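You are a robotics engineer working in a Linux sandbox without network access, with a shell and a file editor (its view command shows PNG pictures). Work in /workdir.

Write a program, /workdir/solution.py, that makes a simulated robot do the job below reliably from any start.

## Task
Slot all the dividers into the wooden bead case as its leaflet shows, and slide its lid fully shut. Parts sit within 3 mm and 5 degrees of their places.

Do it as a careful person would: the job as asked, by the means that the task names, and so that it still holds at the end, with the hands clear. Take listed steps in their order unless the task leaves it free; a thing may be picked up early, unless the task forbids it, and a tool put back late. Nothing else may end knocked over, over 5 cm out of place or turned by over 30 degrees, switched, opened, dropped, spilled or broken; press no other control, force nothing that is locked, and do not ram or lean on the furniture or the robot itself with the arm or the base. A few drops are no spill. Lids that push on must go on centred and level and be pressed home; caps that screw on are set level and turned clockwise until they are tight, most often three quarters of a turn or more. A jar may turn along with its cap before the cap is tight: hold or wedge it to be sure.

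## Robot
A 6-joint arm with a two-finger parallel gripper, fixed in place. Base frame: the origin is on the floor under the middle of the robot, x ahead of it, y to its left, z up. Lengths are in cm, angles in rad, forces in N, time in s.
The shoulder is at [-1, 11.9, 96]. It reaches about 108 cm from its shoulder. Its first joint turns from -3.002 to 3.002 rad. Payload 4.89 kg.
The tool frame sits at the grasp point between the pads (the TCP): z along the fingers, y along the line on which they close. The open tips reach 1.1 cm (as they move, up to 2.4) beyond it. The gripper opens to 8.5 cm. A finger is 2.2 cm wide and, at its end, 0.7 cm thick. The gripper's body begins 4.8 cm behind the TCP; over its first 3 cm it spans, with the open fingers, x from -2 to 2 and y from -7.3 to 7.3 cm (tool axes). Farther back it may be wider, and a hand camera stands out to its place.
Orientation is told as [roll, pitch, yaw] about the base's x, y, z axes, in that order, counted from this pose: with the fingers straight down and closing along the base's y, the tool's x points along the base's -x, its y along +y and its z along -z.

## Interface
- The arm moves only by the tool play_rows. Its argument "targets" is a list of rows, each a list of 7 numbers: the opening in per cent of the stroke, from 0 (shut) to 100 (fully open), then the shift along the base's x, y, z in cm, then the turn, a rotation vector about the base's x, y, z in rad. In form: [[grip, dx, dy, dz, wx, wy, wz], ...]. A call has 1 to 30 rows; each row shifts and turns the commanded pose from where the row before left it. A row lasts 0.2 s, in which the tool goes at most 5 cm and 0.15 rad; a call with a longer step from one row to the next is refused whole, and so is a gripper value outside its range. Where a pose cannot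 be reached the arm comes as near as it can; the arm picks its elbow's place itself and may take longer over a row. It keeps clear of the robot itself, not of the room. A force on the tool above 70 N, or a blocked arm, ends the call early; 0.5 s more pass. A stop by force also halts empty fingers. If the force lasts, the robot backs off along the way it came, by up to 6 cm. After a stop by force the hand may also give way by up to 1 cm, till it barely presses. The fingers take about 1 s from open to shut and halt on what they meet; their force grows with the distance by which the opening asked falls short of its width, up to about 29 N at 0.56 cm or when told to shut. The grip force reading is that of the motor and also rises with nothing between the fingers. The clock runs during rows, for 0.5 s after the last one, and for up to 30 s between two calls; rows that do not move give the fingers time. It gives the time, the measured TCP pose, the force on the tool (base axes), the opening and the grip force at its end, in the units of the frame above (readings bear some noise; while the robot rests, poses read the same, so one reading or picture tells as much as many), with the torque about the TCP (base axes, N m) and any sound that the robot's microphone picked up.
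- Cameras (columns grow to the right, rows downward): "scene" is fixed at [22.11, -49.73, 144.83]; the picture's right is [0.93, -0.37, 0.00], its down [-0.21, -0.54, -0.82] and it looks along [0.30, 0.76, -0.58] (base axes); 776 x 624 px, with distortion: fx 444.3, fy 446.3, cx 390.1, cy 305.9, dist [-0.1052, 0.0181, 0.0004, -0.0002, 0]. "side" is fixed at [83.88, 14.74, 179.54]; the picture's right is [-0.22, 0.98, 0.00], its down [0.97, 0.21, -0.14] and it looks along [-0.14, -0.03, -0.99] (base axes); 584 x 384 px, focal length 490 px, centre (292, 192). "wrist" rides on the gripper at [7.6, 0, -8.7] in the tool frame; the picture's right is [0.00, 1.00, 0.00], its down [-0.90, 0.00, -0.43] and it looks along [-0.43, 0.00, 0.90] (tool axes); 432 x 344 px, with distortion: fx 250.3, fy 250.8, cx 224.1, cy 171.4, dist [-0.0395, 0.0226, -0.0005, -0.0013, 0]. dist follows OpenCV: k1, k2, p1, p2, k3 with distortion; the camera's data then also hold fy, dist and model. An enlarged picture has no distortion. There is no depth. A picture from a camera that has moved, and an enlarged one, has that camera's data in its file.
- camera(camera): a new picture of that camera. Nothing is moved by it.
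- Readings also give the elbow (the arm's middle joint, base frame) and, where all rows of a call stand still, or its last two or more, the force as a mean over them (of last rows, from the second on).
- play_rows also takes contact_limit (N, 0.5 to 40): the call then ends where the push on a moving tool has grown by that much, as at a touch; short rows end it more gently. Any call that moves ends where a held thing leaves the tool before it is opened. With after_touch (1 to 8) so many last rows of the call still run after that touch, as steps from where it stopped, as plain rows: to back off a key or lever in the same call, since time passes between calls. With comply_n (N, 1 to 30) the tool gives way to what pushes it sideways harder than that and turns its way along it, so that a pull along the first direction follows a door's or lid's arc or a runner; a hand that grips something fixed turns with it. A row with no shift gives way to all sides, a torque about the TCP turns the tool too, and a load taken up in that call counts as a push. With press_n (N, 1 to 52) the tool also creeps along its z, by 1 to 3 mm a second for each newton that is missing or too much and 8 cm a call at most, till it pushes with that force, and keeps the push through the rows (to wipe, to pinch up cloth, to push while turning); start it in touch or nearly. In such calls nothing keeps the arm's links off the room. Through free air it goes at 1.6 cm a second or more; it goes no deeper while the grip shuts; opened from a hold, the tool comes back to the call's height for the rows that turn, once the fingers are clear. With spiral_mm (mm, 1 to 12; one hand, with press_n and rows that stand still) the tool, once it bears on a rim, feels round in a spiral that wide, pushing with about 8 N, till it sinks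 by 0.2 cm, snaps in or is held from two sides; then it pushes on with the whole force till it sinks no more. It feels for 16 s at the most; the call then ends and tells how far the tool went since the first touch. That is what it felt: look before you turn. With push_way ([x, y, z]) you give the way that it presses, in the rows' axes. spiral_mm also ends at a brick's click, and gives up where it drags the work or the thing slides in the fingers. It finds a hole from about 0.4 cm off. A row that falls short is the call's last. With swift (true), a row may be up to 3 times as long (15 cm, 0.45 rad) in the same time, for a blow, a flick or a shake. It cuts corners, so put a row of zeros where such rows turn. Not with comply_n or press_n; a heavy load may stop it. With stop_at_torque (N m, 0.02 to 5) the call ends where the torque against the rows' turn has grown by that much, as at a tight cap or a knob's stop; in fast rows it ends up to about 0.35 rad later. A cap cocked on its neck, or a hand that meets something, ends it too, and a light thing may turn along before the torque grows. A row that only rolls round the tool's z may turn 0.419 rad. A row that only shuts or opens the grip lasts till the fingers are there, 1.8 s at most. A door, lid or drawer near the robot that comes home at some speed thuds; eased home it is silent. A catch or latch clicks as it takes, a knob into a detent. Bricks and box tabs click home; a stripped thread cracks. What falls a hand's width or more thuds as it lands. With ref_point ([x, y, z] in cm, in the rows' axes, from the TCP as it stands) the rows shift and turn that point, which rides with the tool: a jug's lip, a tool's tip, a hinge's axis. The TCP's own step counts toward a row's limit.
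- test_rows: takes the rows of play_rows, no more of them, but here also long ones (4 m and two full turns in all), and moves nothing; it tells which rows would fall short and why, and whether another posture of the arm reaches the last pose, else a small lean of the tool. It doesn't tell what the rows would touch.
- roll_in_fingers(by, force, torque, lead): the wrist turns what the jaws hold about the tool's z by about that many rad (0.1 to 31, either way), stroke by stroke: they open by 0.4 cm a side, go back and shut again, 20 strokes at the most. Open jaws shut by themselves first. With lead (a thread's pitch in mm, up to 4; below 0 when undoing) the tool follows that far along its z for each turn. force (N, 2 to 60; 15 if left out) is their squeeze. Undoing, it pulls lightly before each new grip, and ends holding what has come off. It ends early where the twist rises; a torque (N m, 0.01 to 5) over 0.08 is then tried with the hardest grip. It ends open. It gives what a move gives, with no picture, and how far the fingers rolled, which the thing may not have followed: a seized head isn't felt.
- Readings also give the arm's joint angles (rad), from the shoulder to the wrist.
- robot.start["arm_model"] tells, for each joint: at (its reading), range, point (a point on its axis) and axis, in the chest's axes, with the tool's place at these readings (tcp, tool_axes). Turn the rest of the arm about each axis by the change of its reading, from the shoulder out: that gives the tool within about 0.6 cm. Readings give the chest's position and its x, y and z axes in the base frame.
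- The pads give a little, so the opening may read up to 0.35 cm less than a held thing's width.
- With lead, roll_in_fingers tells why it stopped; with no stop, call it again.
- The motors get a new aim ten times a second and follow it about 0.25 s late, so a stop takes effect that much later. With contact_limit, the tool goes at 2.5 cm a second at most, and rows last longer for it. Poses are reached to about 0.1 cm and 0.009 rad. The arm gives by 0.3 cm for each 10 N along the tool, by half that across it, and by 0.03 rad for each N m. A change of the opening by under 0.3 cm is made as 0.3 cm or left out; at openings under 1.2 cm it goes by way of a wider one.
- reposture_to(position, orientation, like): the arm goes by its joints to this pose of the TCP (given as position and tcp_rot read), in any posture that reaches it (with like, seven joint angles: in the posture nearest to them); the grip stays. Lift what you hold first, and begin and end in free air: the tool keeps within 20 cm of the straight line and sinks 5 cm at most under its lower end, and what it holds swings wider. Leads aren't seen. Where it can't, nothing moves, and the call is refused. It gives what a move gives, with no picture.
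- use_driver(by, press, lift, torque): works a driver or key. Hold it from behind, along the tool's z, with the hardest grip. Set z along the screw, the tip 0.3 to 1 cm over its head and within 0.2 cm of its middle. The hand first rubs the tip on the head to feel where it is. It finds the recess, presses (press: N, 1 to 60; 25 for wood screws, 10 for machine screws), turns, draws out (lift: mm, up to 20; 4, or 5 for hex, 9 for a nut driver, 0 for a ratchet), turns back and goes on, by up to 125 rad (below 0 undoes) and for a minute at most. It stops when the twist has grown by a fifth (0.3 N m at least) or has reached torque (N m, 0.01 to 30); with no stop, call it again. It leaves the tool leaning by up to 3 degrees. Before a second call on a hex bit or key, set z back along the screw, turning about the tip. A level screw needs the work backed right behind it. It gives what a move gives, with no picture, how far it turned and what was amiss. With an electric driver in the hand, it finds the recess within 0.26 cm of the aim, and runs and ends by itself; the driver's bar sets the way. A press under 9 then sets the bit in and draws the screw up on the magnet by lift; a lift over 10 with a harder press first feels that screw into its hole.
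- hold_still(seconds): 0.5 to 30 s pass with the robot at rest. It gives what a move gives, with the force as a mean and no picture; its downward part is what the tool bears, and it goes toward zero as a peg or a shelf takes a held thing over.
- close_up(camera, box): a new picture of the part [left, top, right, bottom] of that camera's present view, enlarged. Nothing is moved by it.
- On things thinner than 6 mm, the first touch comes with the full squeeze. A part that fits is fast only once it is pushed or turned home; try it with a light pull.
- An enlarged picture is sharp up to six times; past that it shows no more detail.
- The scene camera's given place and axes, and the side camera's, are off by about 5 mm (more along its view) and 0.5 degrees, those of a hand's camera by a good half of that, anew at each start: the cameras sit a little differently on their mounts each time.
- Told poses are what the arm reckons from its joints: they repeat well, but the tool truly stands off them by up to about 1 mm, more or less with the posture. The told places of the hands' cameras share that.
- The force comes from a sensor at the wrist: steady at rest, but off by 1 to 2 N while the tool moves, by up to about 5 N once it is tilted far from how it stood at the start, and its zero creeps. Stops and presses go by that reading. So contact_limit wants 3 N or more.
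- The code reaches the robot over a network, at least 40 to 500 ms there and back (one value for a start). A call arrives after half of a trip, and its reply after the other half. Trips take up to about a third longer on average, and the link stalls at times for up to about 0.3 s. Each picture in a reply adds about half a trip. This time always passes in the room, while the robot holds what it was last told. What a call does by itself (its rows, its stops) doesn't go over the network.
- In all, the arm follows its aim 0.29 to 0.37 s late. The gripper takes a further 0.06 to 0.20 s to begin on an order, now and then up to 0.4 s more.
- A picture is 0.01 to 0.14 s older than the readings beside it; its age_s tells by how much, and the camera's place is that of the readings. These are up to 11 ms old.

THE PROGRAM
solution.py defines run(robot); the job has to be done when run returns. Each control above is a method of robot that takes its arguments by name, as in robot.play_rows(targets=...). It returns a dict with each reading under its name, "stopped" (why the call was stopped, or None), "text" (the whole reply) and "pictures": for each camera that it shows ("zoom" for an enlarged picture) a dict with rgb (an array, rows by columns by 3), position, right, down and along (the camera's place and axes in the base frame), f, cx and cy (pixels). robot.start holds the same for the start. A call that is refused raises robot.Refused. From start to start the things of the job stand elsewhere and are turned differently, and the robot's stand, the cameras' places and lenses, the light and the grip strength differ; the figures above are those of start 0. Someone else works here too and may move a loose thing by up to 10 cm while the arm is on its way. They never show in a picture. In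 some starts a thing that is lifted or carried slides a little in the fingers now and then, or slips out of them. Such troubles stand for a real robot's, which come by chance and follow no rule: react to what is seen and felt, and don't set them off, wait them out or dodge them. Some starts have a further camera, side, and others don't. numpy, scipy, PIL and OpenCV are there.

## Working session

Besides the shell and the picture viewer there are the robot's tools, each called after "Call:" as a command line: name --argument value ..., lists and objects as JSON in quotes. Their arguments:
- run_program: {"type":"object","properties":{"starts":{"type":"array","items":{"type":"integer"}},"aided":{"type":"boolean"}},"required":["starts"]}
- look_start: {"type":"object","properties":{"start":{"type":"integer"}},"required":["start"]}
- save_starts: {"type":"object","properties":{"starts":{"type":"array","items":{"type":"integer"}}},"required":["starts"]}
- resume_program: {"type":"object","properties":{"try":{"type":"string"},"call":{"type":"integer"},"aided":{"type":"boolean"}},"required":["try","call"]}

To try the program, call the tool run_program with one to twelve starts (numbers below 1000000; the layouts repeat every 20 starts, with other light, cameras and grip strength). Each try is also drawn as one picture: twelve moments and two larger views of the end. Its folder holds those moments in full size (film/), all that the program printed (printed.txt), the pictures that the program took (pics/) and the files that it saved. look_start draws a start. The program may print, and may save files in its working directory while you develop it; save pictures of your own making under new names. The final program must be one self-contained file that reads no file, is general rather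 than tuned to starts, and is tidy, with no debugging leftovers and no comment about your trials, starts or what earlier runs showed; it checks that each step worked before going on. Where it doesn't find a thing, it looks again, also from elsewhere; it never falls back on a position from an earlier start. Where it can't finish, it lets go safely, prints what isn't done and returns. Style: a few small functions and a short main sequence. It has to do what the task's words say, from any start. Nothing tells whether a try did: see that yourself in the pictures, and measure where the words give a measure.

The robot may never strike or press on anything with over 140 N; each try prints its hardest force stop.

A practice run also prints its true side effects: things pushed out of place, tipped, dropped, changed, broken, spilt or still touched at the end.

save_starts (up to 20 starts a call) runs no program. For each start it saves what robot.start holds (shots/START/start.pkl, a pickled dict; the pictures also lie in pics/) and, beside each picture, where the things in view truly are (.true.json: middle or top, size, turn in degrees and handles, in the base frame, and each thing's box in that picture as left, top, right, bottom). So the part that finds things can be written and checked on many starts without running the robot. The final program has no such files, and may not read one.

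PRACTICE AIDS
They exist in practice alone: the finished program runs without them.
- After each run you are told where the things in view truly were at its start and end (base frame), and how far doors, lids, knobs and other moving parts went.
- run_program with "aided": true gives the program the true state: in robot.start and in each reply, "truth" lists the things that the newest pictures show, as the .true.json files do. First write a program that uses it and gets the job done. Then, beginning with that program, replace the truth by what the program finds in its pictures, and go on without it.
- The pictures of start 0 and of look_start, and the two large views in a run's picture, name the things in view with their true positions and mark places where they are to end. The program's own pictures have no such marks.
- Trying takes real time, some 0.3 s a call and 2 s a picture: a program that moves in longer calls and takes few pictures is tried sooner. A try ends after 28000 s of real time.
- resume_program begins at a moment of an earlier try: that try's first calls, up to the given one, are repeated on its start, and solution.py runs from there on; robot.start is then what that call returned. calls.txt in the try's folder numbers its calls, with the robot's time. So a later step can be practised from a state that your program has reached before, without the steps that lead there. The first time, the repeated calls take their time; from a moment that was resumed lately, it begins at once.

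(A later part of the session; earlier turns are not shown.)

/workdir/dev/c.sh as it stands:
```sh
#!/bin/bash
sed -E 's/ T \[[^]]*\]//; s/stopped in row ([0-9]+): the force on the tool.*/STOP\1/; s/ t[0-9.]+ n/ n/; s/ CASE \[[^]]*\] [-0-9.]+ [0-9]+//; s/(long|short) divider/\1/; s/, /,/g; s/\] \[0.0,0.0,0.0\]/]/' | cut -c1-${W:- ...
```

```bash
    layers = [(plan['wood'] * near, block(2.3, 0.6)), (-2 * plan['wood'], block(4.2, 2.4, (3.4, 1.6)))]
    score, pose = search(points, layers, HALF_TURN, 5)[0]
    if score < 0.5:
        return None

    def haze(pose):
        return plan['haze'][within(points, pose @ frame(y=6), 8.8, 3.5)].mean() + 0.04 * pose[:3, 0] @ rough[:3, 0]

    views = bench.look_around(bench.facing(pose))
    middle = turned_like(locate(views, HANDLE, [], pose, bench.z), rough[:3, 0])
    pose = frame(*middle[:3, 3], *angles(middle)[:2]) @ frame(z=-0.6 * HANDLE.size[2])
    found = fit(views, HANDLE, pose, (0.5, 0.5, 0.5, 0.1, 0.1, 0.2), (0.5, 0.3, 0.2, 0.15))
    if found.pose[2, 3] < bench.z + 0.6:
        flat = bench.above(found.pose[:2, 3], SHEET, yaw_of(found.pose))
        found = fit(views, HANDLE, max((flat, flat @ frame(yaw=np.pi)), key=haze), LEVEL, (0.3, 0.15))
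    is_wall = within(found.pose[:3, 3], bench.case, 10.2, 6.9) and found.pose[2, 3] < bench.z + 3.1
    return found.pose if found.share > 0.6 and not is_wall else None


def lid_candidates(bench):
    """Places where the lid's handle may be: where it was last, where the table shows a hazy sheet with a wooden bar,
    and on the case."""
    if bench.handle is not None:
        yield bench.handle
    bench.survey()
    points, plan = bench.chart(1)
    sheet = -HANDLE_ON_LID[:2, 3]
    layers = [(plan['wood'], block(2.3, 0.6)), (plan['table'], block(5, 3.6, (3.6, 2.2))),
              (plan['haze'], block(8.8, 5.7, at=sheet)), (-plan['haze'], block(12, 8.9, (10, 6.9), sheet))]
    yield from (pose for score, pose in search(points, layers, np.radians(np.arange(0, 360, 5)), 18)[:3] if score > 1.3)
    yield bench.case if bench.handle is None else bench.above(bench.case[:2, 3], 0, yaw_of(bench.handle))


def find_handle(bench):
    for rough in lid_candidates(bench):
        handle = sight_handle(bench, rough)
        if handle is not None:
            bench.handle = handle
            return handle
    raise Trouble('the lid is not in sight')


def drag_case(bench, goal):
    """Slide the case over the table by its middle divider."""
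    arm = bench.arm
    find_case(bench)
    middle = bench.facing(bench.case @ SLOTS[-1][1])
    arm.opening = AJAR
    bench.travel(raised(middle @ inv(GRIP[SHORT]), 3))
    grasp(arm, SHORT, middle)
    held = inv(arm.aim) @ bench.case
    arm.move(goal @ inv(held), step=0.5, contact_limit=12)
    bench.case = bench.above((arm.aim @ held)[:2, 3], 0, yaw_of(arm.aim @ held))
    arm.fingers(AJAR)
    arm.go(raised(arm.aim, 3.5), step=1)
    if abs(press_home(bench, *SLOTS[-1])) > 0.25:
        raise Trouble("the middle divider isn't seated")


def make_room(bench):
    """If the lid couldn't be held in front of the case, move the case as little as is needed."""
    lid = bench.handle @ inv(HANDLE_ON_LID)
    bench.survey()
    points, plan = bench.chart(0)
    taken = (plan['table'] <= 0.1) & ~within(points, bench.case, 14, 11)
    flat = bench.front | within(points, bench.rack, 12, 15) | within(points, lid, 12, 9)
    in_way_of_lid = points[bench.wall | opened(taken & ~flat, 5)]
    in_way_of_case = points[bench.wall | opened(taken, 3) | within(points, lid, 9.4, 6.3)]

    def moved(move):
        return frame(*(bench.case[:3, 3] + (*move[:2], 0)), yaw_of(bench.case) + move[2])

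    def lid_fits(move, margin):
        is_free = not within(in_way_of_lid, moved(move) @ frame(y=-12.7), 9.4 + margin, 6.3 + margin).any()
        return is_free and radius(moved(move) @ frame(y=-16.5)) <= REACH - 2

    def case_passes(move):
        way = (1, 1.5), (0.25, 0.5), (0.5, 0.5), (0.75, 0.5)
        return not any(within(in_way_of_case, moved(move * part), 9.9 + gap, 6.6 + gap).any() for part, gap in way)

    moves = np.mgrid[-16:8.1:2, -12:12.1:2, -2:2.1:0.25].reshape(3, -1).T
    for margin, move in product((2.6, 1.2), sorted(moves, key=lambda move: norm(move * (1, 1, 10)))):
        if lid_fits(move, margin) and (not move.any() or case_passes(move)):
            bench.room = moved(move)
            if move.any():
                drag_case(bench, bench.room)
            return
    raise Trouble('there is no room for the lid in front of the case')


def take_handle(bench, handle):
    """Grasp the lid's handle; gives its pose in the hand."""
    bench.arm.opening = 34
    bench.travel(handle @ inv(GRIP[HANDLE]) @ frame(z=2.5))
    return grasp(bench.arm, HANDLE, handle)


def start_in_grooves(bench, held, flip):
    """Carry the held lid to the case's low wall, and slide it in with its leading edge dipped onto that wall."""
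    arm = bench.arm

    def handle_at(depth, height, dip=0., skew=0.):
        """The handle's pose with the lid's leading edge that far past the case's front and over the low wall."""
        edge = bench.case @ frame(0, depth - 6.6, LEDGE + height, roll=-dip)
        return edge @ frame(y=-6.3, yaw=skew) @ HANDLE_ON_LID @ flip

    arm.go(raised(arm.aim, 2), step=0.5)
    bench.travel(handle_at(10.5, 11) @ inv(held))
    found = fit([arm.look()], CASE, bench.case, LEVEL, (0.5, 0.2))
    if min(found.counts[:2]) < 8 or distance(found.pose, bench.case) > 0.4:
        raise Trouble('the case has moved')
    askew = bench.handle[2, 3] > bench.z + 0.6
    held = true_up(arm, HANDLE, handle_at(11.5, CASE.size[2] - LEDGE, skew=0.25), held, askew)
    arm.go(raised(arm.aim, 1), handle_at(0.5, 2.8, 0.03) @ inv(held))
    arm.settle(handle_at(0.5, 0.5, 0.03) @ inv(held), step=1, contact_limit=5)
    way = (0.5, -0.08, 0.03), (2, -0.05, 0.03), (3, 0.03), (6, 0.03)
    if not arm.move(*(handle_at(*at) @ inv(held) for at in way), step=0.2, contact_limit=5):
        if arm.holds:
            arm.move(handle_at(-1, 0.1) @ inv(held), step=0.5, contact_limit=8)
        raise Trouble("the lid doesn't go into its grooves")


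def enter_lid(bench):
    """Take the lid the way round that twists the wrist least, and leave it half in its grooves; else put it back."""
    arm = bench.arm

    def twist(flip):
        poses = [pose @ flip for pose in (bench.handle, bench.case, bench.case @ frame(y=-16))]
        return max(abs(wrap(yaw_of(pose) - azimuth(pose))) for pose in poses)

    flip = min((np.eye(4), frame(yaw=np.pi)), key=twist)
    held = take_handle(bench, bench.handle @ flip)
    home = arm.aim
    try:
        start_in_grooves(bench, held, flip)
        arm.fingers(ajar(HANDLE))
        arm.go(raised(arm.aim, 4), step=1)
    except Trouble:
        if arm.holds:
            set_down(bench, home)
        raise
    finally:
        bench.handle = bench.above(arm.hand[:2, 3], 0, yaw_of(arm.hand)) @ flip


def push_lid(bench):
    """Push the lid by its handle with one finger, a little farther than it can go: the case then slides along.
    A lid that sits askew in its grooves is straightened first."""
    arm = bench.arm
    handle = bench.facing(bench.above(bench.handle[:2, 3], LEDGE + SHEET + 0.1, yaw_of(bench.handle)))
    local = inv(bench.case) @ handle
    y, z = local[1:3, 3]

    def hand_at(y):
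        return turned_like(bench.case @ frame(0, y, z), handle[:3, 0]) @ inv(GRIP[HANDLE])

    if abs(local[1, 0]) > 0.03:
        take_handle(bench, handle)
        arm.move(hand_at(y - 0.5), hand_at(max(y, SHUT - 6)), step=0.2, contact_limit=8)
        arm.fingers(ajar(HANDLE))
    else:
        arm.opening = ajar(HANDLE)
        bench.travel(raised(hand_at(y), 2))
        arm.go(hand_at(y), step=0.5, contact_limit=4)
    arm.move(hand_at(SHUT + 0.9), step=0.4, contact_limit=8)
    arm.go(frame(*-0.5 * bench.case[:3, 1]) @ arm.aim)
    bench.handle = bench.above(arm.aim[:2, 3], 0, yaw_of(bench.case))
    arm.go(raised(arm.aim, 4), step=1)


def shut_lid(bench):
    """Look where the lid is and take it a step on, until it is seen to be shut."""
    for _ in range(6):
        let_go(bench)
        find_case(bench)
        local = inv(bench.case) @ find_handle(bench)
        x, y, z = local[:3, 3]
        is_square = min(abs(local[0, 0]), local[2, 2]) > 0.985
        in_grooves = is_square and abs(x) < 1.5 and -17 < y < SHUT + 0.5 and 2.9 < z < 4
        if in_grooves and y > SHUT - 0.2:
            return
        if in_grooves:
            push_lid(bench)
        elif z < 0.6 and distance(bench.case @ frame(y=-16), bench.room @ frame(y=-16)) > 2:
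            make_room(bench)
        else:
            enter_lid(bench)
    raise Trouble("the lid isn't shut")


# The job

def back_off(bench):
    """Rise clear of the things on the table, with the fingers pointing down."""
    arm = bench.arm
    arm.aim = arm.hand
    height = arm.aim[2, 3] if bench.z is None else max(arm.aim[2, 3], bench.z + CLEAR)
    arm.move(frame(*arm.aim[:2, 3], height, yaw_of(arm.aim)), step=1)


def persist(bench, tries, step, *arguments):
    """Try a step until it has worked."""
    for left in reversed(range(tries)):
        try:
            return step(bench, *arguments)
        except (Trouble, bench.arm.robot.Refused):
            back_off(bench)
            if not left:
                raise


def run(robot):
    bench = Bench(Arm(robot))
    try:
        persist(bench, 5, calibrate)
        for shape, slot in SLOTS:
            persist(bench, 24, fill_slot, shape, slot)
        persist(bench, 10, shut_lid)
    except (Trouble, robot.Refused) as trouble:
        missing = len(SLOTS) - len(bench.seated)
        print(f"Not done: {missing} of {len(SLOTS)} dividers aren't in, and the lid isn't shut ({trouble}).")
        with suppress(Trouble, robot.Refused):
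            let_go(bench)
            back_off(bench)
E
dev/build.sh; cat dev/vis.py dev/act.py | awk 'length>120{print NR": "$0} END{print NR}'
```

```text
1240
```

Call:
run_program --starts '[200,201,202,203,204,205,206,207,208,209]'

```text
start 200: the program ran to its end; ended at 760 s after 342 calls; force stops 0; side effects: none; picture: runs/026_start200/film.png
truly, at the start (base frame, cm): wooden bead case middle [75.5, 5.4, 76.1], turned 88.0 degrees; long divider middle [84.1, 29.2, 76.0], turned -108.0 degrees; long divider middle [92.7, 26.4, 76.0], turned -108.0 degrees; short divider middle [78.4, 31.0, 76.0], turned -108.0 degrees; short divider middle [81.2, 30.1, 76.0], turned -108.0 degrees; short divider middle [87.0, 28.2, 76.0], turned -108.0 degrees; short divider middle [89.8, 27.3, 76.0], turned -108.0 degrees; short divider middle [95.5, 25.5, 76.0], turned -108.0 degrees; sliding lid middle [72.4, -14.7, 74.9], turned -5.0 degrees; case leaflet middle [95.1, -5.2, 88.9], turned -88.0 degrees; sample stand middle [87.1, -35.5, 82.3], turned -70.0 degrees
truly, at the end (base frame, cm): wooden bead case middle [67.1, 7.5, 76.1], turned 88.0 degrees; long divider middle [65.2, 7.6, 75.8], turned 88.0 degrees; long divider middle [69.0, 7.5, 75.8], turned 88.0 degrees; short divider middle [67.0, 1.7, 75.8], turned -2.0 degrees; short divider middle [67.4, 13.3, 75.8], turned -2.0 degrees; short divider middle [67.0, 4.6, 75.8], turned -2.0 degrees; short divider middle [67.2, 10.4, 75.8], turned -2.0 degrees; short divider middle [67.1, 7.5, 75.8], turned -2.0 degrees; sliding lid middle [67.4, 7.5, 78.2], turned 88.0 degrees; case leaflet middle [95.1, -5.2, 88.9], turned -88.0 degrees; divider rack middle [84.3, 29.1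, 74.8], turned -107.0 degrees
FINISHED
0 troubles

start 201: the program ran to its end; ended at 749 s after 330 calls; force stops 0; side effects: none; picture: runs/026_start201/film.png
truly, at the start (base frame, cm): wooden bead case middle [71.6, 14.8, 76.1], turned -157.0 degrees; long divider middle [70.9, 39.8, 76.0], turned -80.0 degrees; long divider middle [79.7, 41.4, 76.0], turned -80.0 degrees; short divider middle [64.9, 38.7, 76.0], turned -80.0 degrees; short divider middle [67.9, 39.3, 76.0], turned -80.0 degrees; short divider middle [73.8, 40.3, 76.0], turned -80.0 degrees; short divider middle [76.8, 40.9, 76.0], turned -80.0 degrees; short divider middle [82.7, 41.9, 76.0], turned -80.0 degrees; sliding lid middle [71.7, -8.5, 74.9], turned -77.0 degrees; divider rack middle [73.8, 40.3, 74.8], turned -80.0 degrees
truly, at the end (base frame, cm): wooden bead case middle [71.7, 14.4, 76.1], turned -157.0 degrees; long divider middle [72.4, 12.6, 75.8], turned 22.0 degrees; long divider middle [71.0, 16.1, 75.8], turned 23.0 degrees; short divider middle [77.1, 16.6, 75.8], turned -68.0 degrees; short divider middle [66.3, 12.2, 75.8], turned -67.0 degrees; short divider middle [74.4, 15.5, 75.8], turned -68.0 degrees; short divider middle [69.0, 13.3, 75.8], turned -67.0 degrees; short divider middle [71.7, 14.3, 75.8], turned -68.0 degrees; sliding lid middle [71.6, 14.6, 78.2], turned -157.0 degrees; case leaflet middle [95.3, 12.7, 88.9], turned -94.0 degrees; divider rack middle [74.1, 40.5, 74.8], turned -82.0 degrees
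FINISHED
3 troubles

start 202: the program ran to its end; ended at 761 s after 358 calls; force stops 0; side effects: none; picture: runs/026_start202/film.png
truly, at the start (base frame, cm): wooden bead case middle [67.0, 9.6, 76.1], turned 144.0 degrees; long divider middle [70.9, 33.2, 76.0], turned -95.0 degrees; long divider middle [79.9, 32.4, 76.0], turned -95.0 degrees; short divider middle [65.0, 33.7, 76.0], turned -95.0 degrees; short divider middle [67.9, 33.4, 76.0], turned -95.0 degrees; short divider middle [73.9, 32.9, 76.0], turned -95.0 degrees; short divider middle [76.9, 32.7, 76.0], turned -95.0 degrees; short divider middle [82.9, 32.2, 76.0], turned -95.0 degrees; sliding lid middle [78.7, -14.0, 74.9], turned -81.0 degrees; divider rack middle [73.9, 32.9, 74.8], turned -95.0 degrees
truly, at the end (base frame, cm): wooden bead case middle [63.8, 4.6, 76.1], turned 144.0 degrees; long divider middle [62.6, 3.0, 75.8], turned 144.0 degrees; long divider middle [64.9, 6.1, 75.8], turned 144.0 degrees; short divider middle [68.5, 1.2, 75.8], turned -126.0 degrees; short divider middle [59.0, 8.0, 75.8], turned -126.0 degrees; short divider middle [66.1, 2.8, 75.8], turned -126.0 degrees; short divider middle [61.4, 6.2, 75.8], turned -126.0 degrees; short divider middle [63.8, 4.6, 75.8], turned -126.0 degrees; sliding lid middle [63.9, 4.8, 78.2], turned 144.0 degrees; case leaflet middle [93.4, 10.1, 88.9], turned -90.0 degrees; divider rack middle [73.4, 32.9, 74.8], turned -94.0 degrees; sample stand middle [82.1, -30.5, 82.3], turned -70.0 degrees
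FINISHED
1 troubles

start 203: the program ran to its end; ended at 644 s after 336 calls; force stops 0; side effects: none; picture: runs/026_start203/film.png
truly, at the start (base frame, cm): wooden bead case middle [73.9, -2.0, 76.1], turned 93.0 degrees; long divider middle [61.2, 32.1, 76.0], turned -81.0 degrees; long divider middle [70.1, 33.4, 76.0], turned -81.0 degrees; short divider middle [55.3, 31.2, 76.0], turned -81.0 degrees; short divider middle [58.3, 31.6, 76.0], turned -81.0 degrees; short divider middle [64.2, 32.5, 76.0], turned -81.0 degrees; short divider middle [67.2, 33.0, 76.0], turned -81.0 degrees; short divider middle [73.1, 33.8, 76.0], turned -81.0 degrees; sliding lid middle [56.9, -16.1, 74.9], turned 100.0 degrees
truly, at the end (base frame, cm): wooden bead case middle [65.6, 1.7, 76.1], turned 164.0 degrees; long divider middle [65.0, -0.2, 75.8], turned 164.0 degrees; long divider middle [66.1, 3.5, 75.8], turned -16.0 degrees; short divider middle [71.1, 0.1, 75.8], turned -106.0 degrees; short divider middle [60.0, 3.2, 75.8], turned -106.0 degrees; short divider middle [68.4, 0.9, 75.8], turned 74.0 degrees; short divider middle [62.8, 2.5, 75.8], turned 74.0 degrees; short divider middle [65.6, 1.7, 75.8], turned 74.0 degrees; sliding lid middle [65.6, 2.0, 78.2], turned 164.0 degrees; case leaflet middle [89.1, 10.0, 88.9], turned -90.0 degrees; divider rack middle [64.2, 32.5, 74.8], turned -81.0 degrees; sample stand middle [77.1, -30.5, 82.3], turned -70.0 degrees
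FINISHED
0 troubles

start 204: the program ran to its end; ended at 620 s after 316 calls; force stops 0; side effects: none; picture: runs/026_start204/film.png
truly, at the start (base frame, cm): wooden bead case middle [74.6, 4.0, 76.1], turned -123.0 degrees; long divider middle [70.4, 28.3, 76.0], turned -101.0 degrees; long divider middle [79.2, 26.6, 76.0], turned -101.0 degrees; short divider middle [64.5, 29.5, 76.0], turned -101.0 degrees; short divider middle [67.4, 28.9, 76.0], turned -101.0 degrees; short divider middle [73.3, 27.8, 76.0], turned -101.0 degrees; short divider middle [76.3, 27.2, 76.0], turned -101.0 degrees; short divider middle [82.2, 26.1, 76.0], turned -101.0 degrees; sliding lid middle [74.5, -18.6, 74.9], turned 17.0 degrees; divider rack middle [73.3, 27.8, 74.8], turned -101.0 degrees
truly, at the end (base frame, cm): wooden bead case middle [75.2, 3.8, 76.1], turned -124.0 degrees; long divider middle [76.8, 2.7, 75.8], turned 56.0 degrees; long divider middle [73.6, 4.8, 75.8], turned 56.0 degrees; short divider middle [78.4, 8.6, 75.8], turned -34.0 degrees; short divider middle [72.0, -1.1, 75.8], turned -34.0 degrees; short divider middle [76.8, 6.2, 75.8], turned -34.0 degrees; short divider middle [73.5, 1.4, 75.8], turned -34.0 degrees; short divider middle [75.2, 3.7, 75.8], turned -34.0 degrees; sliding lid middle [74.9, 3.9, 78.2], turned -124.0 degrees; case leaflet middle [96.3, -5.7, 88.9], turned -89.0 degrees; divider rack middle [73.5, 27.7, 74.8], turned -101.0 degrees
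FINISHED
0 troubles

start 205: the program ran to its end; ended at 638 s after 319 calls; force stops 0; side effects: none; picture: runs/026_start205/film.png
truly, at the start (base frame, cm): wooden bead case middle [71.6, 0.1, 76.1], turned 96.0 degrees; long divider middle [74.9, 30.4, 76.0], turned -90.0 degrees; long divider middle [83.9, 30.4, 76.0], turned -90.0 degrees; short divider middle [68.9, 30.4, 76.0], turned -90.0 degrees; short divider middle [71.9, 30.4, 76.0], turned -90.0 degrees; short divider middle [77.9, 30.4, 76.0], turned -90.0 degrees; short divider middle [80.9, 30.4, 76.0], turned -90.0 degrees; short divider middle [86.9, 30.4, 76.0], turned -90.0 degrees; sliding lid middle [71.9, -23.5, 74.9], turned 108.0 degrees
truly, at the end (base frame, cm): wooden bead case middle [69.2, 0.1, 76.1], turned 82.0 degrees; long divider middle [67.3, 0.4, 75.8], turned -98.0 degrees; long divider middle [71.0, -0.2, 75.8], turned -98.0 degrees; short divider middle [68.3, -5.6, 75.8], turned -8.0 degrees; short divider middle [70.0, 5.9, 75.8], turned -8.0 degrees; short divider middle [68.7, -2.7, 75.8], turned -8.0 degrees; short divider middle [69.6, 3.0, 75.8], turned -8.0 degrees; short divider middle [69.1, 0.1, 75.8], turned -9.0 degrees; sliding lid middle [69.4, 0.1, 78.2], turned 82.0 degrees; case leaflet middle [96.8, 1.9, 88.9], turned -97.0 degrees; divider rack middle [77.7, 30.4, 74.8], turned -91.0 degrees; sample stand middle [87.1, -35.5, 82.3], turned -70.0 degrees
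FINISHED
0 troubles

start 206: the program ran to its end; ended at 594 s after 317 calls; force stops 0; side effects: none; picture: runs/026_start206/film.png
truly, at the start (base frame, cm): wooden bead case middle [78.1, -10.2, 76.1], turned 160.0 degrees; long divider middle [76.2, 21.5, 76.0], turned -114.0 degrees; long divider middle [84.4, 17.8, 76.0], turned -114.0 degrees; short divider middle [70.8, 24.0, 76.0], turned -114.0 degrees; short divider middle [73.5, 22.8, 76.0], turned -114.0 degrees; short divider middle [79.0, 20.3, 76.0], turned -114.0 degrees; short divider middle [81.7, 19.0, 76.0], turned -114.0 degrees; short divider middle [87.2, 16.6, 76.0], turned -114.0 degrees; sliding lid middle [77.6, -36.5, 74.9], turned 102.0 degrees
truly, at the end (base frame, cm): wooden bead case middle [77.9, -10.6, 76.1], turned 160.0 degrees; long divider middle [77.3, -12.4, 75.8], turned 160.0 degrees; long divider middle [78.6, -8.8, 75.8], turned 160.0 degrees; short divider middle [83.4, -12.5, 75.8], turned -109.0 degrees; short divider middle [72.5, -8.6, 75.8], turned -110.0 degrees; short divider middle [80.6, -11.6, 75.8], turned -110.0 degrees; short divider middle [75.2, -9.6, 75.8], turned -110.0 degrees; short divider middle [77.9, -10.6, 75.8], turned -110.0 degrees; sliding lid middle [78.0, -10.3, 78.2], turned 160.0 degrees; case leaflet middle [102.0, -8.5, 88.9], turned -92.0 degrees; divider rack middle [79.1, 20.2, 74.8], turned -114.0 degrees; sample stand middle [92.1, -45.5, 82.3], turned -70.0 degrees
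FINISHED
0 troubles

start 207: the program ran to its end; ended at 697 s after 329 calls; force stops 0; side effects: none; picture: runs/026_start207/film.png
truly, at the start (base frame, cm): wooden bead case middle [57.7, 10.0, 76.1], turned 83.0 degrees; long divider middle [73.3, 34.3, 76.0], turned -81.0 degrees; long divider middle [82.2, 35.8, 76.0], turned -81.0 degrees; short divider middle [67.4, 33.3, 76.0], turned -81.0 degrees; short divider middle [70.3, 33.8, 76.0], turned -81.0 degrees; short divider middle [76.2, 34.8, 76.0], turned -81.0 degrees; short divider middle [79.2, 35.3, 76.0], turned -81.0 degrees; short divider middle [85.1, 36.3, 76.0], turned -81.0 degrees; sliding lid middle [65.6, -12.0, 74.9], turned 3.0 degrees
truly, at the end (base frame, cm): wooden bead case middle [55.3, 15.9, 76.1], turned 82.0 degrees; long divider middle [53.4, 16.2, 75.8], turned 82.0 degrees; long divider middle [57.2, 15.7, 75.8], turned 82.0 degrees; short divider middle [54.5, 10.2, 75.8], turned -7.0 degrees; short divider middle [56.1, 21.7, 75.8], turned -8.0 degrees; short divider middle [55.0, 13.0, 75.8], turned -8.0 degrees; short divider middle [55.7, 18.8, 75.8], turned -8.0 degrees; short divider middle [55.3, 16.0, 75.8], turned -8.0 degrees; sliding lid middle [55.6, 15.9, 78.2], turned 82.0 degrees; case leaflet middle [83.2, 2.1, 88.9], turned -90.0 degrees; divider rack middle [73.2, 34.3, 74.8], turned -81.0 degrees
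FINISHED
0 troubles

start 208: the program ran to its end; ended at 646 s after 350 calls; force stops 0; side effects: none; picture: runs/026_start208/film.png
truly, at the start (base frame, cm): wooden bead case middle [60.2, -4.8, 76.1], turned -11.0 degrees; long divider middle [60.8, 18.5, 76.0], turned -102.0 degrees; long divider middle [69.6, 16.6, 76.0], turned -102.0 degrees; short divider middle [55.0, 19.8, 76.0], turned -102.0 degrees; short divider middle [57.9, 19.2, 76.0], turned -102.0 degrees; short divider middle [63.7, 17.9, 76.0], turned -102.0 degrees; short divider middle [66.7, 17.3, 76.0], turned -102.0 degrees; short divider middle [72.5, 16.0, 76.0], turned -102.0 degrees; sliding lid middle [56.8, -31.5, 74.9], turned 83.0 degrees; case leaflet middle [83.1, 2.3, 88.9], turned -88.0 degrees; sample stand middle [72.1, -40.5, 82.3], turned -70.0 degrees; divider rack middle [63.7, 17.9, 74.8], turned -102.0 degrees
truly, at the end (base frame, cm): wooden bead case middle [60.4, -4.3, 76.1], turned -12.0 degrees; long divider middle [60.8, -2.5, 75.8], turned 168.0 degrees; long divider middle [60.0, -6.2, 75.8], turned 168.0 degrees; short divider middle [54.8, -3.1, 75.8], turned -102.0 degrees; short divider middle [66.1, -5.6, 75.8], turned -102.0 degrees; short divider middle [57.6, -3.7, 75.8], turned -103.0 degrees; short divider middle [63.3, -5.0, 75.8], turned -102.0 degrees; short divider middle [60.4, -4.4, 75.8], turned -103.0 degrees; sliding lid middle [60.3, -4.6, 78.2], turned -12.0 degrees; case leaflet middle [83.1, 2.3, 88.9], turned -88.0 degrees; divider rack middle [63.8, 17.9, 74.8], turned -104.0 degrees; sample stand middle [72.1, -40.5, 82.3], turned -70.0 degrees
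FINISHED
1 troubles

start 209: the program ran to its end; ended at 684 s after 326 calls; force stops 0; side effects: none; picture: runs/026_start209/film.png
truly, at the start (base frame, cm): wooden bead case middle [70.3, -6.5, 76.1], turned 51.0 degrees; long divider middle [69.1, 19.2, 76.0], turned -91.0 degrees; long divider middle [78.1, 19.1, 76.0], turned -91.0 degrees; short divider middle [63.1, 19.3, 76.0], turned -91.0 degrees; short divider middle [66.1, 19.3, 76.0], turned -91.0 degrees; short divider middle [72.1, 19.2, 76.0], turned -91.0 degrees; short divider middle [75.1, 19.1, 76.0], turned -91.0 degrees; short divider middle [81.1, 19.0, 76.0], turned -91.0 degrees; sliding lid middle [66.9, -29.3, 74.9], turned -171.0 degrees
truly, at the end (base frame, cm): wooden bead case middle [65.9, -6.1, 76.1], turned 23.0 degrees; long divider middle [65.1, -4.3, 75.8], turned 23.0 degrees; long divider middle [66.6, -7.8, 75.8], turned -157.0 degrees; short divider middle [60.5, -8.3, 75.8], turned 113.0 degrees; short divider middle [71.2, -3.8, 75.8], turned 113.0 degrees; short divider middle [63.2, -7.2, 75.8], turned -67.0 degrees; short divider middle [68.5, -4.9, 75.8], turned -67.0 degrees; short divider middle [65.9, -6.0, 75.8], turned 113.0 degrees; sliding lid middle [66.0, -6.3, 78.2], turned 23.0 degrees; case leaflet middle [89.9, 1.5, 88.9], turned -90.0 degrees; divider rack middle [70.9, 19.1, 74.8], turned -91.0 degrees; sample stand middle [82.1, -45.5, 82.3], turned -70.0 degrees
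FINISHED
0 troubles
```

```bash
cd /workdir; grep -H "TROUBLE" runs/026_*/log.txt | grep -v "held as it should" | cut -c1-170; cat > dev/check.py <<'E'
"""Check the end of tries from a pasted tool reply is not possible; use the case/lid fits in the log."""
E
cat runs/026_start201/printed.txt | tail -5; ls runs/026_start201
```

```text
runs/026_start201/log.txt:! TROUBLE in slot_in stopped in row 3: the held thing left the tool; the commanded pose is now the measured one
runs/026_start202/log.txt:! TROUBLE in calibrate the views of the case disagree
runs/026_start208/log.txt:! TROUBLE in enter_lid the lid doesn't go into its grooves
FINISHED
3 troubles
calls.txt
film
film.png
log.txt
pics
printed.txt
solution.py
stray01.pkl
stray02.pkl
stray03.pkl
stray04.pkl
stray05.pkl
```

```bash
cd /workdir && rm dev/check.py; n=$(grep -n "TROUBLE in enter_lid" runs/026_start208/log.txt | head -1 | cut -d: -f1); sed -n "$((n-28)),$((n+75))p" runs/026_start208/log.txt | dev/c.sh | grep -v camera; grep -E "fit case|STOP|stopped" runs/026_start202/log.txt | head -8 | dev/c.sh
```

```text
  276 n6 [60.92,-31.95,79.51] [0.0,-0.002,1.442] F [-0.2,-0.1,-0.4] gap 2.88 
  277 n6 [60.91,-31.93,76.94] [-0.002,0.0,1.442] F [-0.5,-0.2,-0.6] gap 2.88 
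  278 n1 [60.9,-31.93,76.95] [-0.002,0.0,1.442] F [-0.2,-0.7,0.0] gap 1.4 
< take_handle [0.04,0.0,-2.66]
  279 n5 [60.88,-31.93,78.96] [-0.002,-0.002,1.442] F [0.3,-0.2,-1.5] gap 1.4 
  280 n27 [59.16,-11.25,91.3] [-0.002,0.0,-0.206] F [-0.2,0.0,-1.0] gap 1.4 
    fit case [60.43,-4.84,73.99] [-11.9,0.0,0.0] d [0.07,-0.03,0.0] [0.1,0.0,0.0] share 0.74 n [55,67,0] err 0.286
> true_up lid
  282 n3 [60.41,-10.25,83.72] [0.0,-0.002,0.042] F [0.1,0.1,-1.1] gap 1.4 
  283 n12 [60.38,-10.29,81.16] [0.0,-0.002,0.04] F [-0.1,-0.6,1.4] gap 1.4 STOP10
    fit lid [60.47,-10.27,78.49] [2.3,0.0,-0.0] d [-0.0,0.02,0.0] [-0.0,0.0,0.0] share 1.00 n [0,6,12] err 0.153
  285 n2 [60.37,-10.26,82.14] [0.0,-0.002,0.04] F [-0.4,-0.9,-1.6] gap 1.4 
< true_up [0.09,0.02,-2.67] [-0.0,0.1,-0.0]
  286 n5 [56.88,-20.81,83.4] [-0.035,0.002,-0.202] F [0.1,0.1,-1.6] gap 1.4 
  287 n3 [56.89,-20.76,81.05] [-0.035,0.002,-0.201] F [-0.4,0.0,-1.1] gap 1.4 
  288 n1 [56.9,-20.77,81.03] [-0.037,0.002,-0.209] F [0.1,0.0,-1.8] gap 1.4 
  289 n1 [56.91,-20.77,81.1] [-0.025,0.0,-0.21] F [-0.5,-0.3,-1.5] gap 1.4 
  290 n30 [56.89,-20.77,80.5] [-0.023,0.0,-0.21] F [-0.2,0.5,0.1] gap 1.4 STOP6
  291 n4 [56.57,-22.29,80.39] [-0.011,-0.001,-0.202] F [0.1,-0.1,-1.0] gap 1.4 
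> set_down
  292 n30 [60.77,-31.86,84.51] [-0.009,0.0,1.443] F [-0.2,-0.1,-0.2] gap 1.4 
  293 n1 [60.8,-31.89,82.97] [-0.007,0.0,1.445] F [-0.8,0.2,-1.4] gap 1.4 
  294 n27 [60.82,-31.84,77.04] [-0.007,0.0,1.445] F [-0.6,0.5,-1.4] gap 1.4 STOP22
  295 n1 [60.82,-31.85,77.06] [-0.007,0.0,1.445] F [-0.3,0.1,-1.7] gap 1.4 
  296 n1 [60.82,-31.85,77.06] [-0.007,0.0,1.445] F [-0.4,0.3,-0.9] gap 2.6 
  297 n5 [60.69,-31.87,81.0] [-0.007,0.0,1.445] F [0.4,-0.2,-1.0] gap 2.6 
! TROUBLE in enter_lid the lid doesn't go into its grooves
  298 n4 [60.72,-31.88,84.54] [-0.002,0.005,1.445] F [-0.5,0.0,-0.4] gap 2.6 
> shut_lid
> find_case
  299 n25 [60.39,-4.76,96.02] [-0.002,0.0,0.0] F [0.0,0.4,-0.9] gap 2.6 
    fit case [60.35,-4.8,73.99] [-12.0,0.0,0.0] d [-0.01,-0.0,0.0] [-0.0,0.0,0.0] share 1.00 n [86,50,0] err 0.020
> find_handle
> sight_handle
  301 n9 [60.73,-31.81,98.02] [-0.002,0.0,0.0] F [-0.6,0.5,-1.1] gap 2.6 
    search [(1.0,[60.7,-31.9],84),(1.0,[61.0,-31.9],84),(0.54,[68.8,-38.5],168)]
  303 n17 [70.84,-30.85,95.07] [0.003,0.0,1.468] F [-0.7,-0.2,-0.7] gap 2.6 
  305 n6 [50.87,-28.76,95.04] [-0.004,0.0,1.468] F [0.5,0.3,0.1] gap 2.6 
  307 n3 [60.9,-29.8,95.04] [0.004,0.0,1.468] F [-0.6,-0.3,-0.5] gap 2.6 
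LOCATE 3 lid [60.91,-31.86,75.27] [83.4,3.9,-49.8] TRUE None
    fit lid [60.83,-31.81,74.34] [82.3,-0.6,-0.1] d [0.1,0.08,0.03] [-1.1,-4.5,-0.0] share 0.88 n [114,25,24] err 0.185 mount [0.13,0.17,0.13] [0.7,-0.4,-0.0]
    fit lid [60.83,-31.81,74.29] [82.3,0.0,0.0] d [-0.0,0.0,0.0] [-0.0,0.0,0.0] share 0.88 n [114,25,24] err 0.191 mount [0.13,0.17,0.13] [0.7,-0.4,-0.0]
< sight_handle [60.83,-31.81,74.29] [82.3,0.0,0.0]
< find_handle [60.83,-31.81,74.29] [82.3,0.0,0.0]
HANDLE [6.07,-26.33,0.3] [94.2,0.0,0.0]
> enter_lid
> take_handle
  309 n6 [60.86,-31.78,79.57] [0.003,-0.002,1.44] F [-0.6,-0.3,0.0] gap 2.93 
  310 n6 [60.85,-31.82,77.04] [0.003,-0.002,1.44] F [0.0,-0.2,-0.3] gap 2.93 
  311 n1 [60.84,-31.81,77.04] [0.003,-0.002,1.431] F [-0.4,0.3,-0.5] gap 1.4 
< take_handle [-0.01,0.0,-2.75]
  312 n5 [60.85,-31.77,79.02] [0.002,-0.002,1.431] F [-0.2,0.4,-1.7] gap 1.4 
  313 n27 [59.03,-10.99,91.46] [0.002,0.004,-0.208] F [-0.2,0.1,-1.5] gap 1.4 
    fit case [60.44,-4.8,73.99] [-11.9,0.0,0.0] d [0.09,0.02,0.0] [0.1,0.0,0.0] share 0.72 n [54,64,0] err 0.310
> true_up lid
  315 n3 [60.29,-10.06,83.85] [-0.003,0.004,0.04] F [-0.4,-0.2,-1.5] gap 1.4 
  316 n12 [60.26,-10.08,81.25] [0.002,0.0,0.038] F [0.1,-0.5,0.5] gap 1.4 STOP10
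    fit lid [60.29,-10.06,78.49] [2.1,0.0,0.1] d [-0.01,0.02,0.0] [-0.0,0.0,-0.0] share 1.00 n [0,6,12] err 0.154
  318 n2 [60.26,-10.06,82.23] [0.002,0.0,0.038] F [-0.2,0.2,-1.0] gap 1.4 
< true_up [0.03,0.02,-2.76] [-0.0,0.0,-0.0]
  319 n5 [56.92,-20.79,83.47] [-0.033,0.006,-0.208] F [-0.3,0.4,-1.4] gap 1.4 
  320 n3 [56.93,-20.79,81.19] [-0.033,0.006,-0.206] F [-0.1,0.5,-1.7] gap 1.4 
  321 n1 [56.92,-20.79,81.15] [-0.028,-0.002,-0.206] F [0.2,0.1,-1.4] gap 1.4 
  322 n30 [57.97,-15.64,80.4] [-0.005,0.002,-0.208] F [-0.6,-0.4,-0.7] gap 1.4 
  323 n1 [58.01,-15.44,80.42] [-0.005,0.002,-0.208] F [0.3,-0.2,-1.1] gap 1.4 
  324 n1 [58.04,-15.45,80.33] [-0.005,0.002,-0.208] F [0.2,-0.1,-0.9] gap 2.32 
  325 n5 [58.04,-15.44,84.37] [-0.005,0.0,-0.208] F [-0.2,-0.4,-0.8] gap 2.32 
> find_case
  326 n6 [60.28,-4.73,95.91] [-0.003,0.0,0.005] F [-0.3,0.0,-1.0] gap 2.32 
    fit case [60.3,-4.68,73.99] [-12.6,0.0,0.0] d [-0.07,0.11,0.0] [-0.6,0.0,0.0] share 0.86 n [67,50,0] err 0.177
> find_handle
> sight_handle
  328 n4 [58.03,-15.45,97.96] [0.002,-0.002,0.005] F [-0.4,0.5,-0.5] gap 2.32 
    search [(1.0,[58.3,-15.4],164),(1.0,[58.6,-15.4],164),(1.0,[58.9,-15.4],164)]
  330 n4 [57.52,-25.61,94.88] [0.0,-0.004,-0.277] F [-0.2,0.6,0.0] gap 2.32 
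  332 n8 [63.01,-6.33,94.92] [-0.004,0.0,-0.278] F [-0.2,-0.1,0.0] gap 2.32 
  334 n3 [60.21,-16.02,94.96] [0.002,-0.002,-0.278] F [0.4,0.0,-0.2] gap 2.32 
LOCATE 4 lid [58.0,-15.49,78.29] [166.3,-5.6,-45.5] TRUE None
    fit lid [57.95,-15.43,77.51] [-12.6,0.1,2.5] d [0.01,0.06,0.17] [1.1,-5.5,2.4] share 0.87 n [114,24,24] err 0.212 mount [0.13,0.17,0.13] [0.7,-0.4,-0.0]
< sight_handle [57.95,-15.43,77.51] [-12.6,0.1,2.5]
< find_handle [57.95,-15.43,77.51] [-12.6,0.1,2.5]
HANDLE [0.04,-11.0,3.52] [-0.0,0.1,2.5]
> push_lid
  336 n5 [57.91,-15.45,82.34] [0.0,0.004,-0.218] F [-0.4,-0.1,0.2] gap 2.32 
  337 n5 [57.91,-15.42,80.32] [0.0,0.004,-0.22] F [-0.2,-0.1,-0.3] gap 2.32 
  338 n19 [59.59,-8.01,80.37] [-0.002,0.004,-0.218] F [-1.3,-1.1,-0.1] gap 2.32 
  339 n1 [59.45,-8.49,80.38] [0.0,0.004,-0.22] F [-0.1,0.3,-1.1] gap 2.32 
  340 n5 [59.46,-8.49,84.36] [0.0,0.004,-0.22] F [-0.3,0.6,-0.8] gap 2.32 
> find_case
  341 n5 [60.26,-4.69,95.97] [-0.003,-0.004,0.002] F [-0.7,-0.4,-1.0] gap 2.32 
    fit case [67.26,9.77,73.65] [143.6,0.0,0.0] d [1.17,0.51,0.15] [-0.4,0.0,0.0] share 0.99 n [90,75,0] err 0.021
  11 n30 [67.3,9.89,79.66] [0.004,0.0,-0.001] F [0.2,0.2,0.1] gap 0.0 STOP16
    fit case [67.39,9.68,76.88] [143.1,0.0,0.0] d [-0.16,-0.0,0.0] [-0.4,0.0,0.0] share 0.25 n [0,167,0] err 0.763 mount [-0.1,1.03,-3.07] [0.0,0.0,-0.2]
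    fit case [67.4,9.66,76.88] [-37.2,0.0,0.0] d [0.18,-0.01,0.0] [-0.7,0.0,0.0] share 0.23 n [0,153,0] err 0.787 mount [-0.13,1.01,-3.06] [0.1,0.1,-0.2]
    fit case [64.2,5.11,73.64] [143.4,0.0,0.0] d [0.71,0.38,0.14] [-0.6,0.0,0.0] share 0.93 n [86,68,0] err 0.091
  33 n14 [64.17,5.07,76.78] [0.005,-0.002,-0.003] F [0.4,0.6,0.5] gap 0.0 STOP5
    fit case [63.9,5.0,74.0] [143.5,0.0,0.0] d [0.18,0.27,0.0] [0.1,0.0,0.0] share 0.86 n [282,237,0] err 0.170 mount [-0.02,0.0,-0.45] [-0.2,-0.1,0.2]
    fit case [63.84,4.96,74.0] [-36.6,0.0,0.0] d [-0.21,-0.34,0.0] share 0.66 n [179,221,0] err 0.390 mount [-0.05,-0.07,-0.48] [0.1,-0.0,0.1]
```

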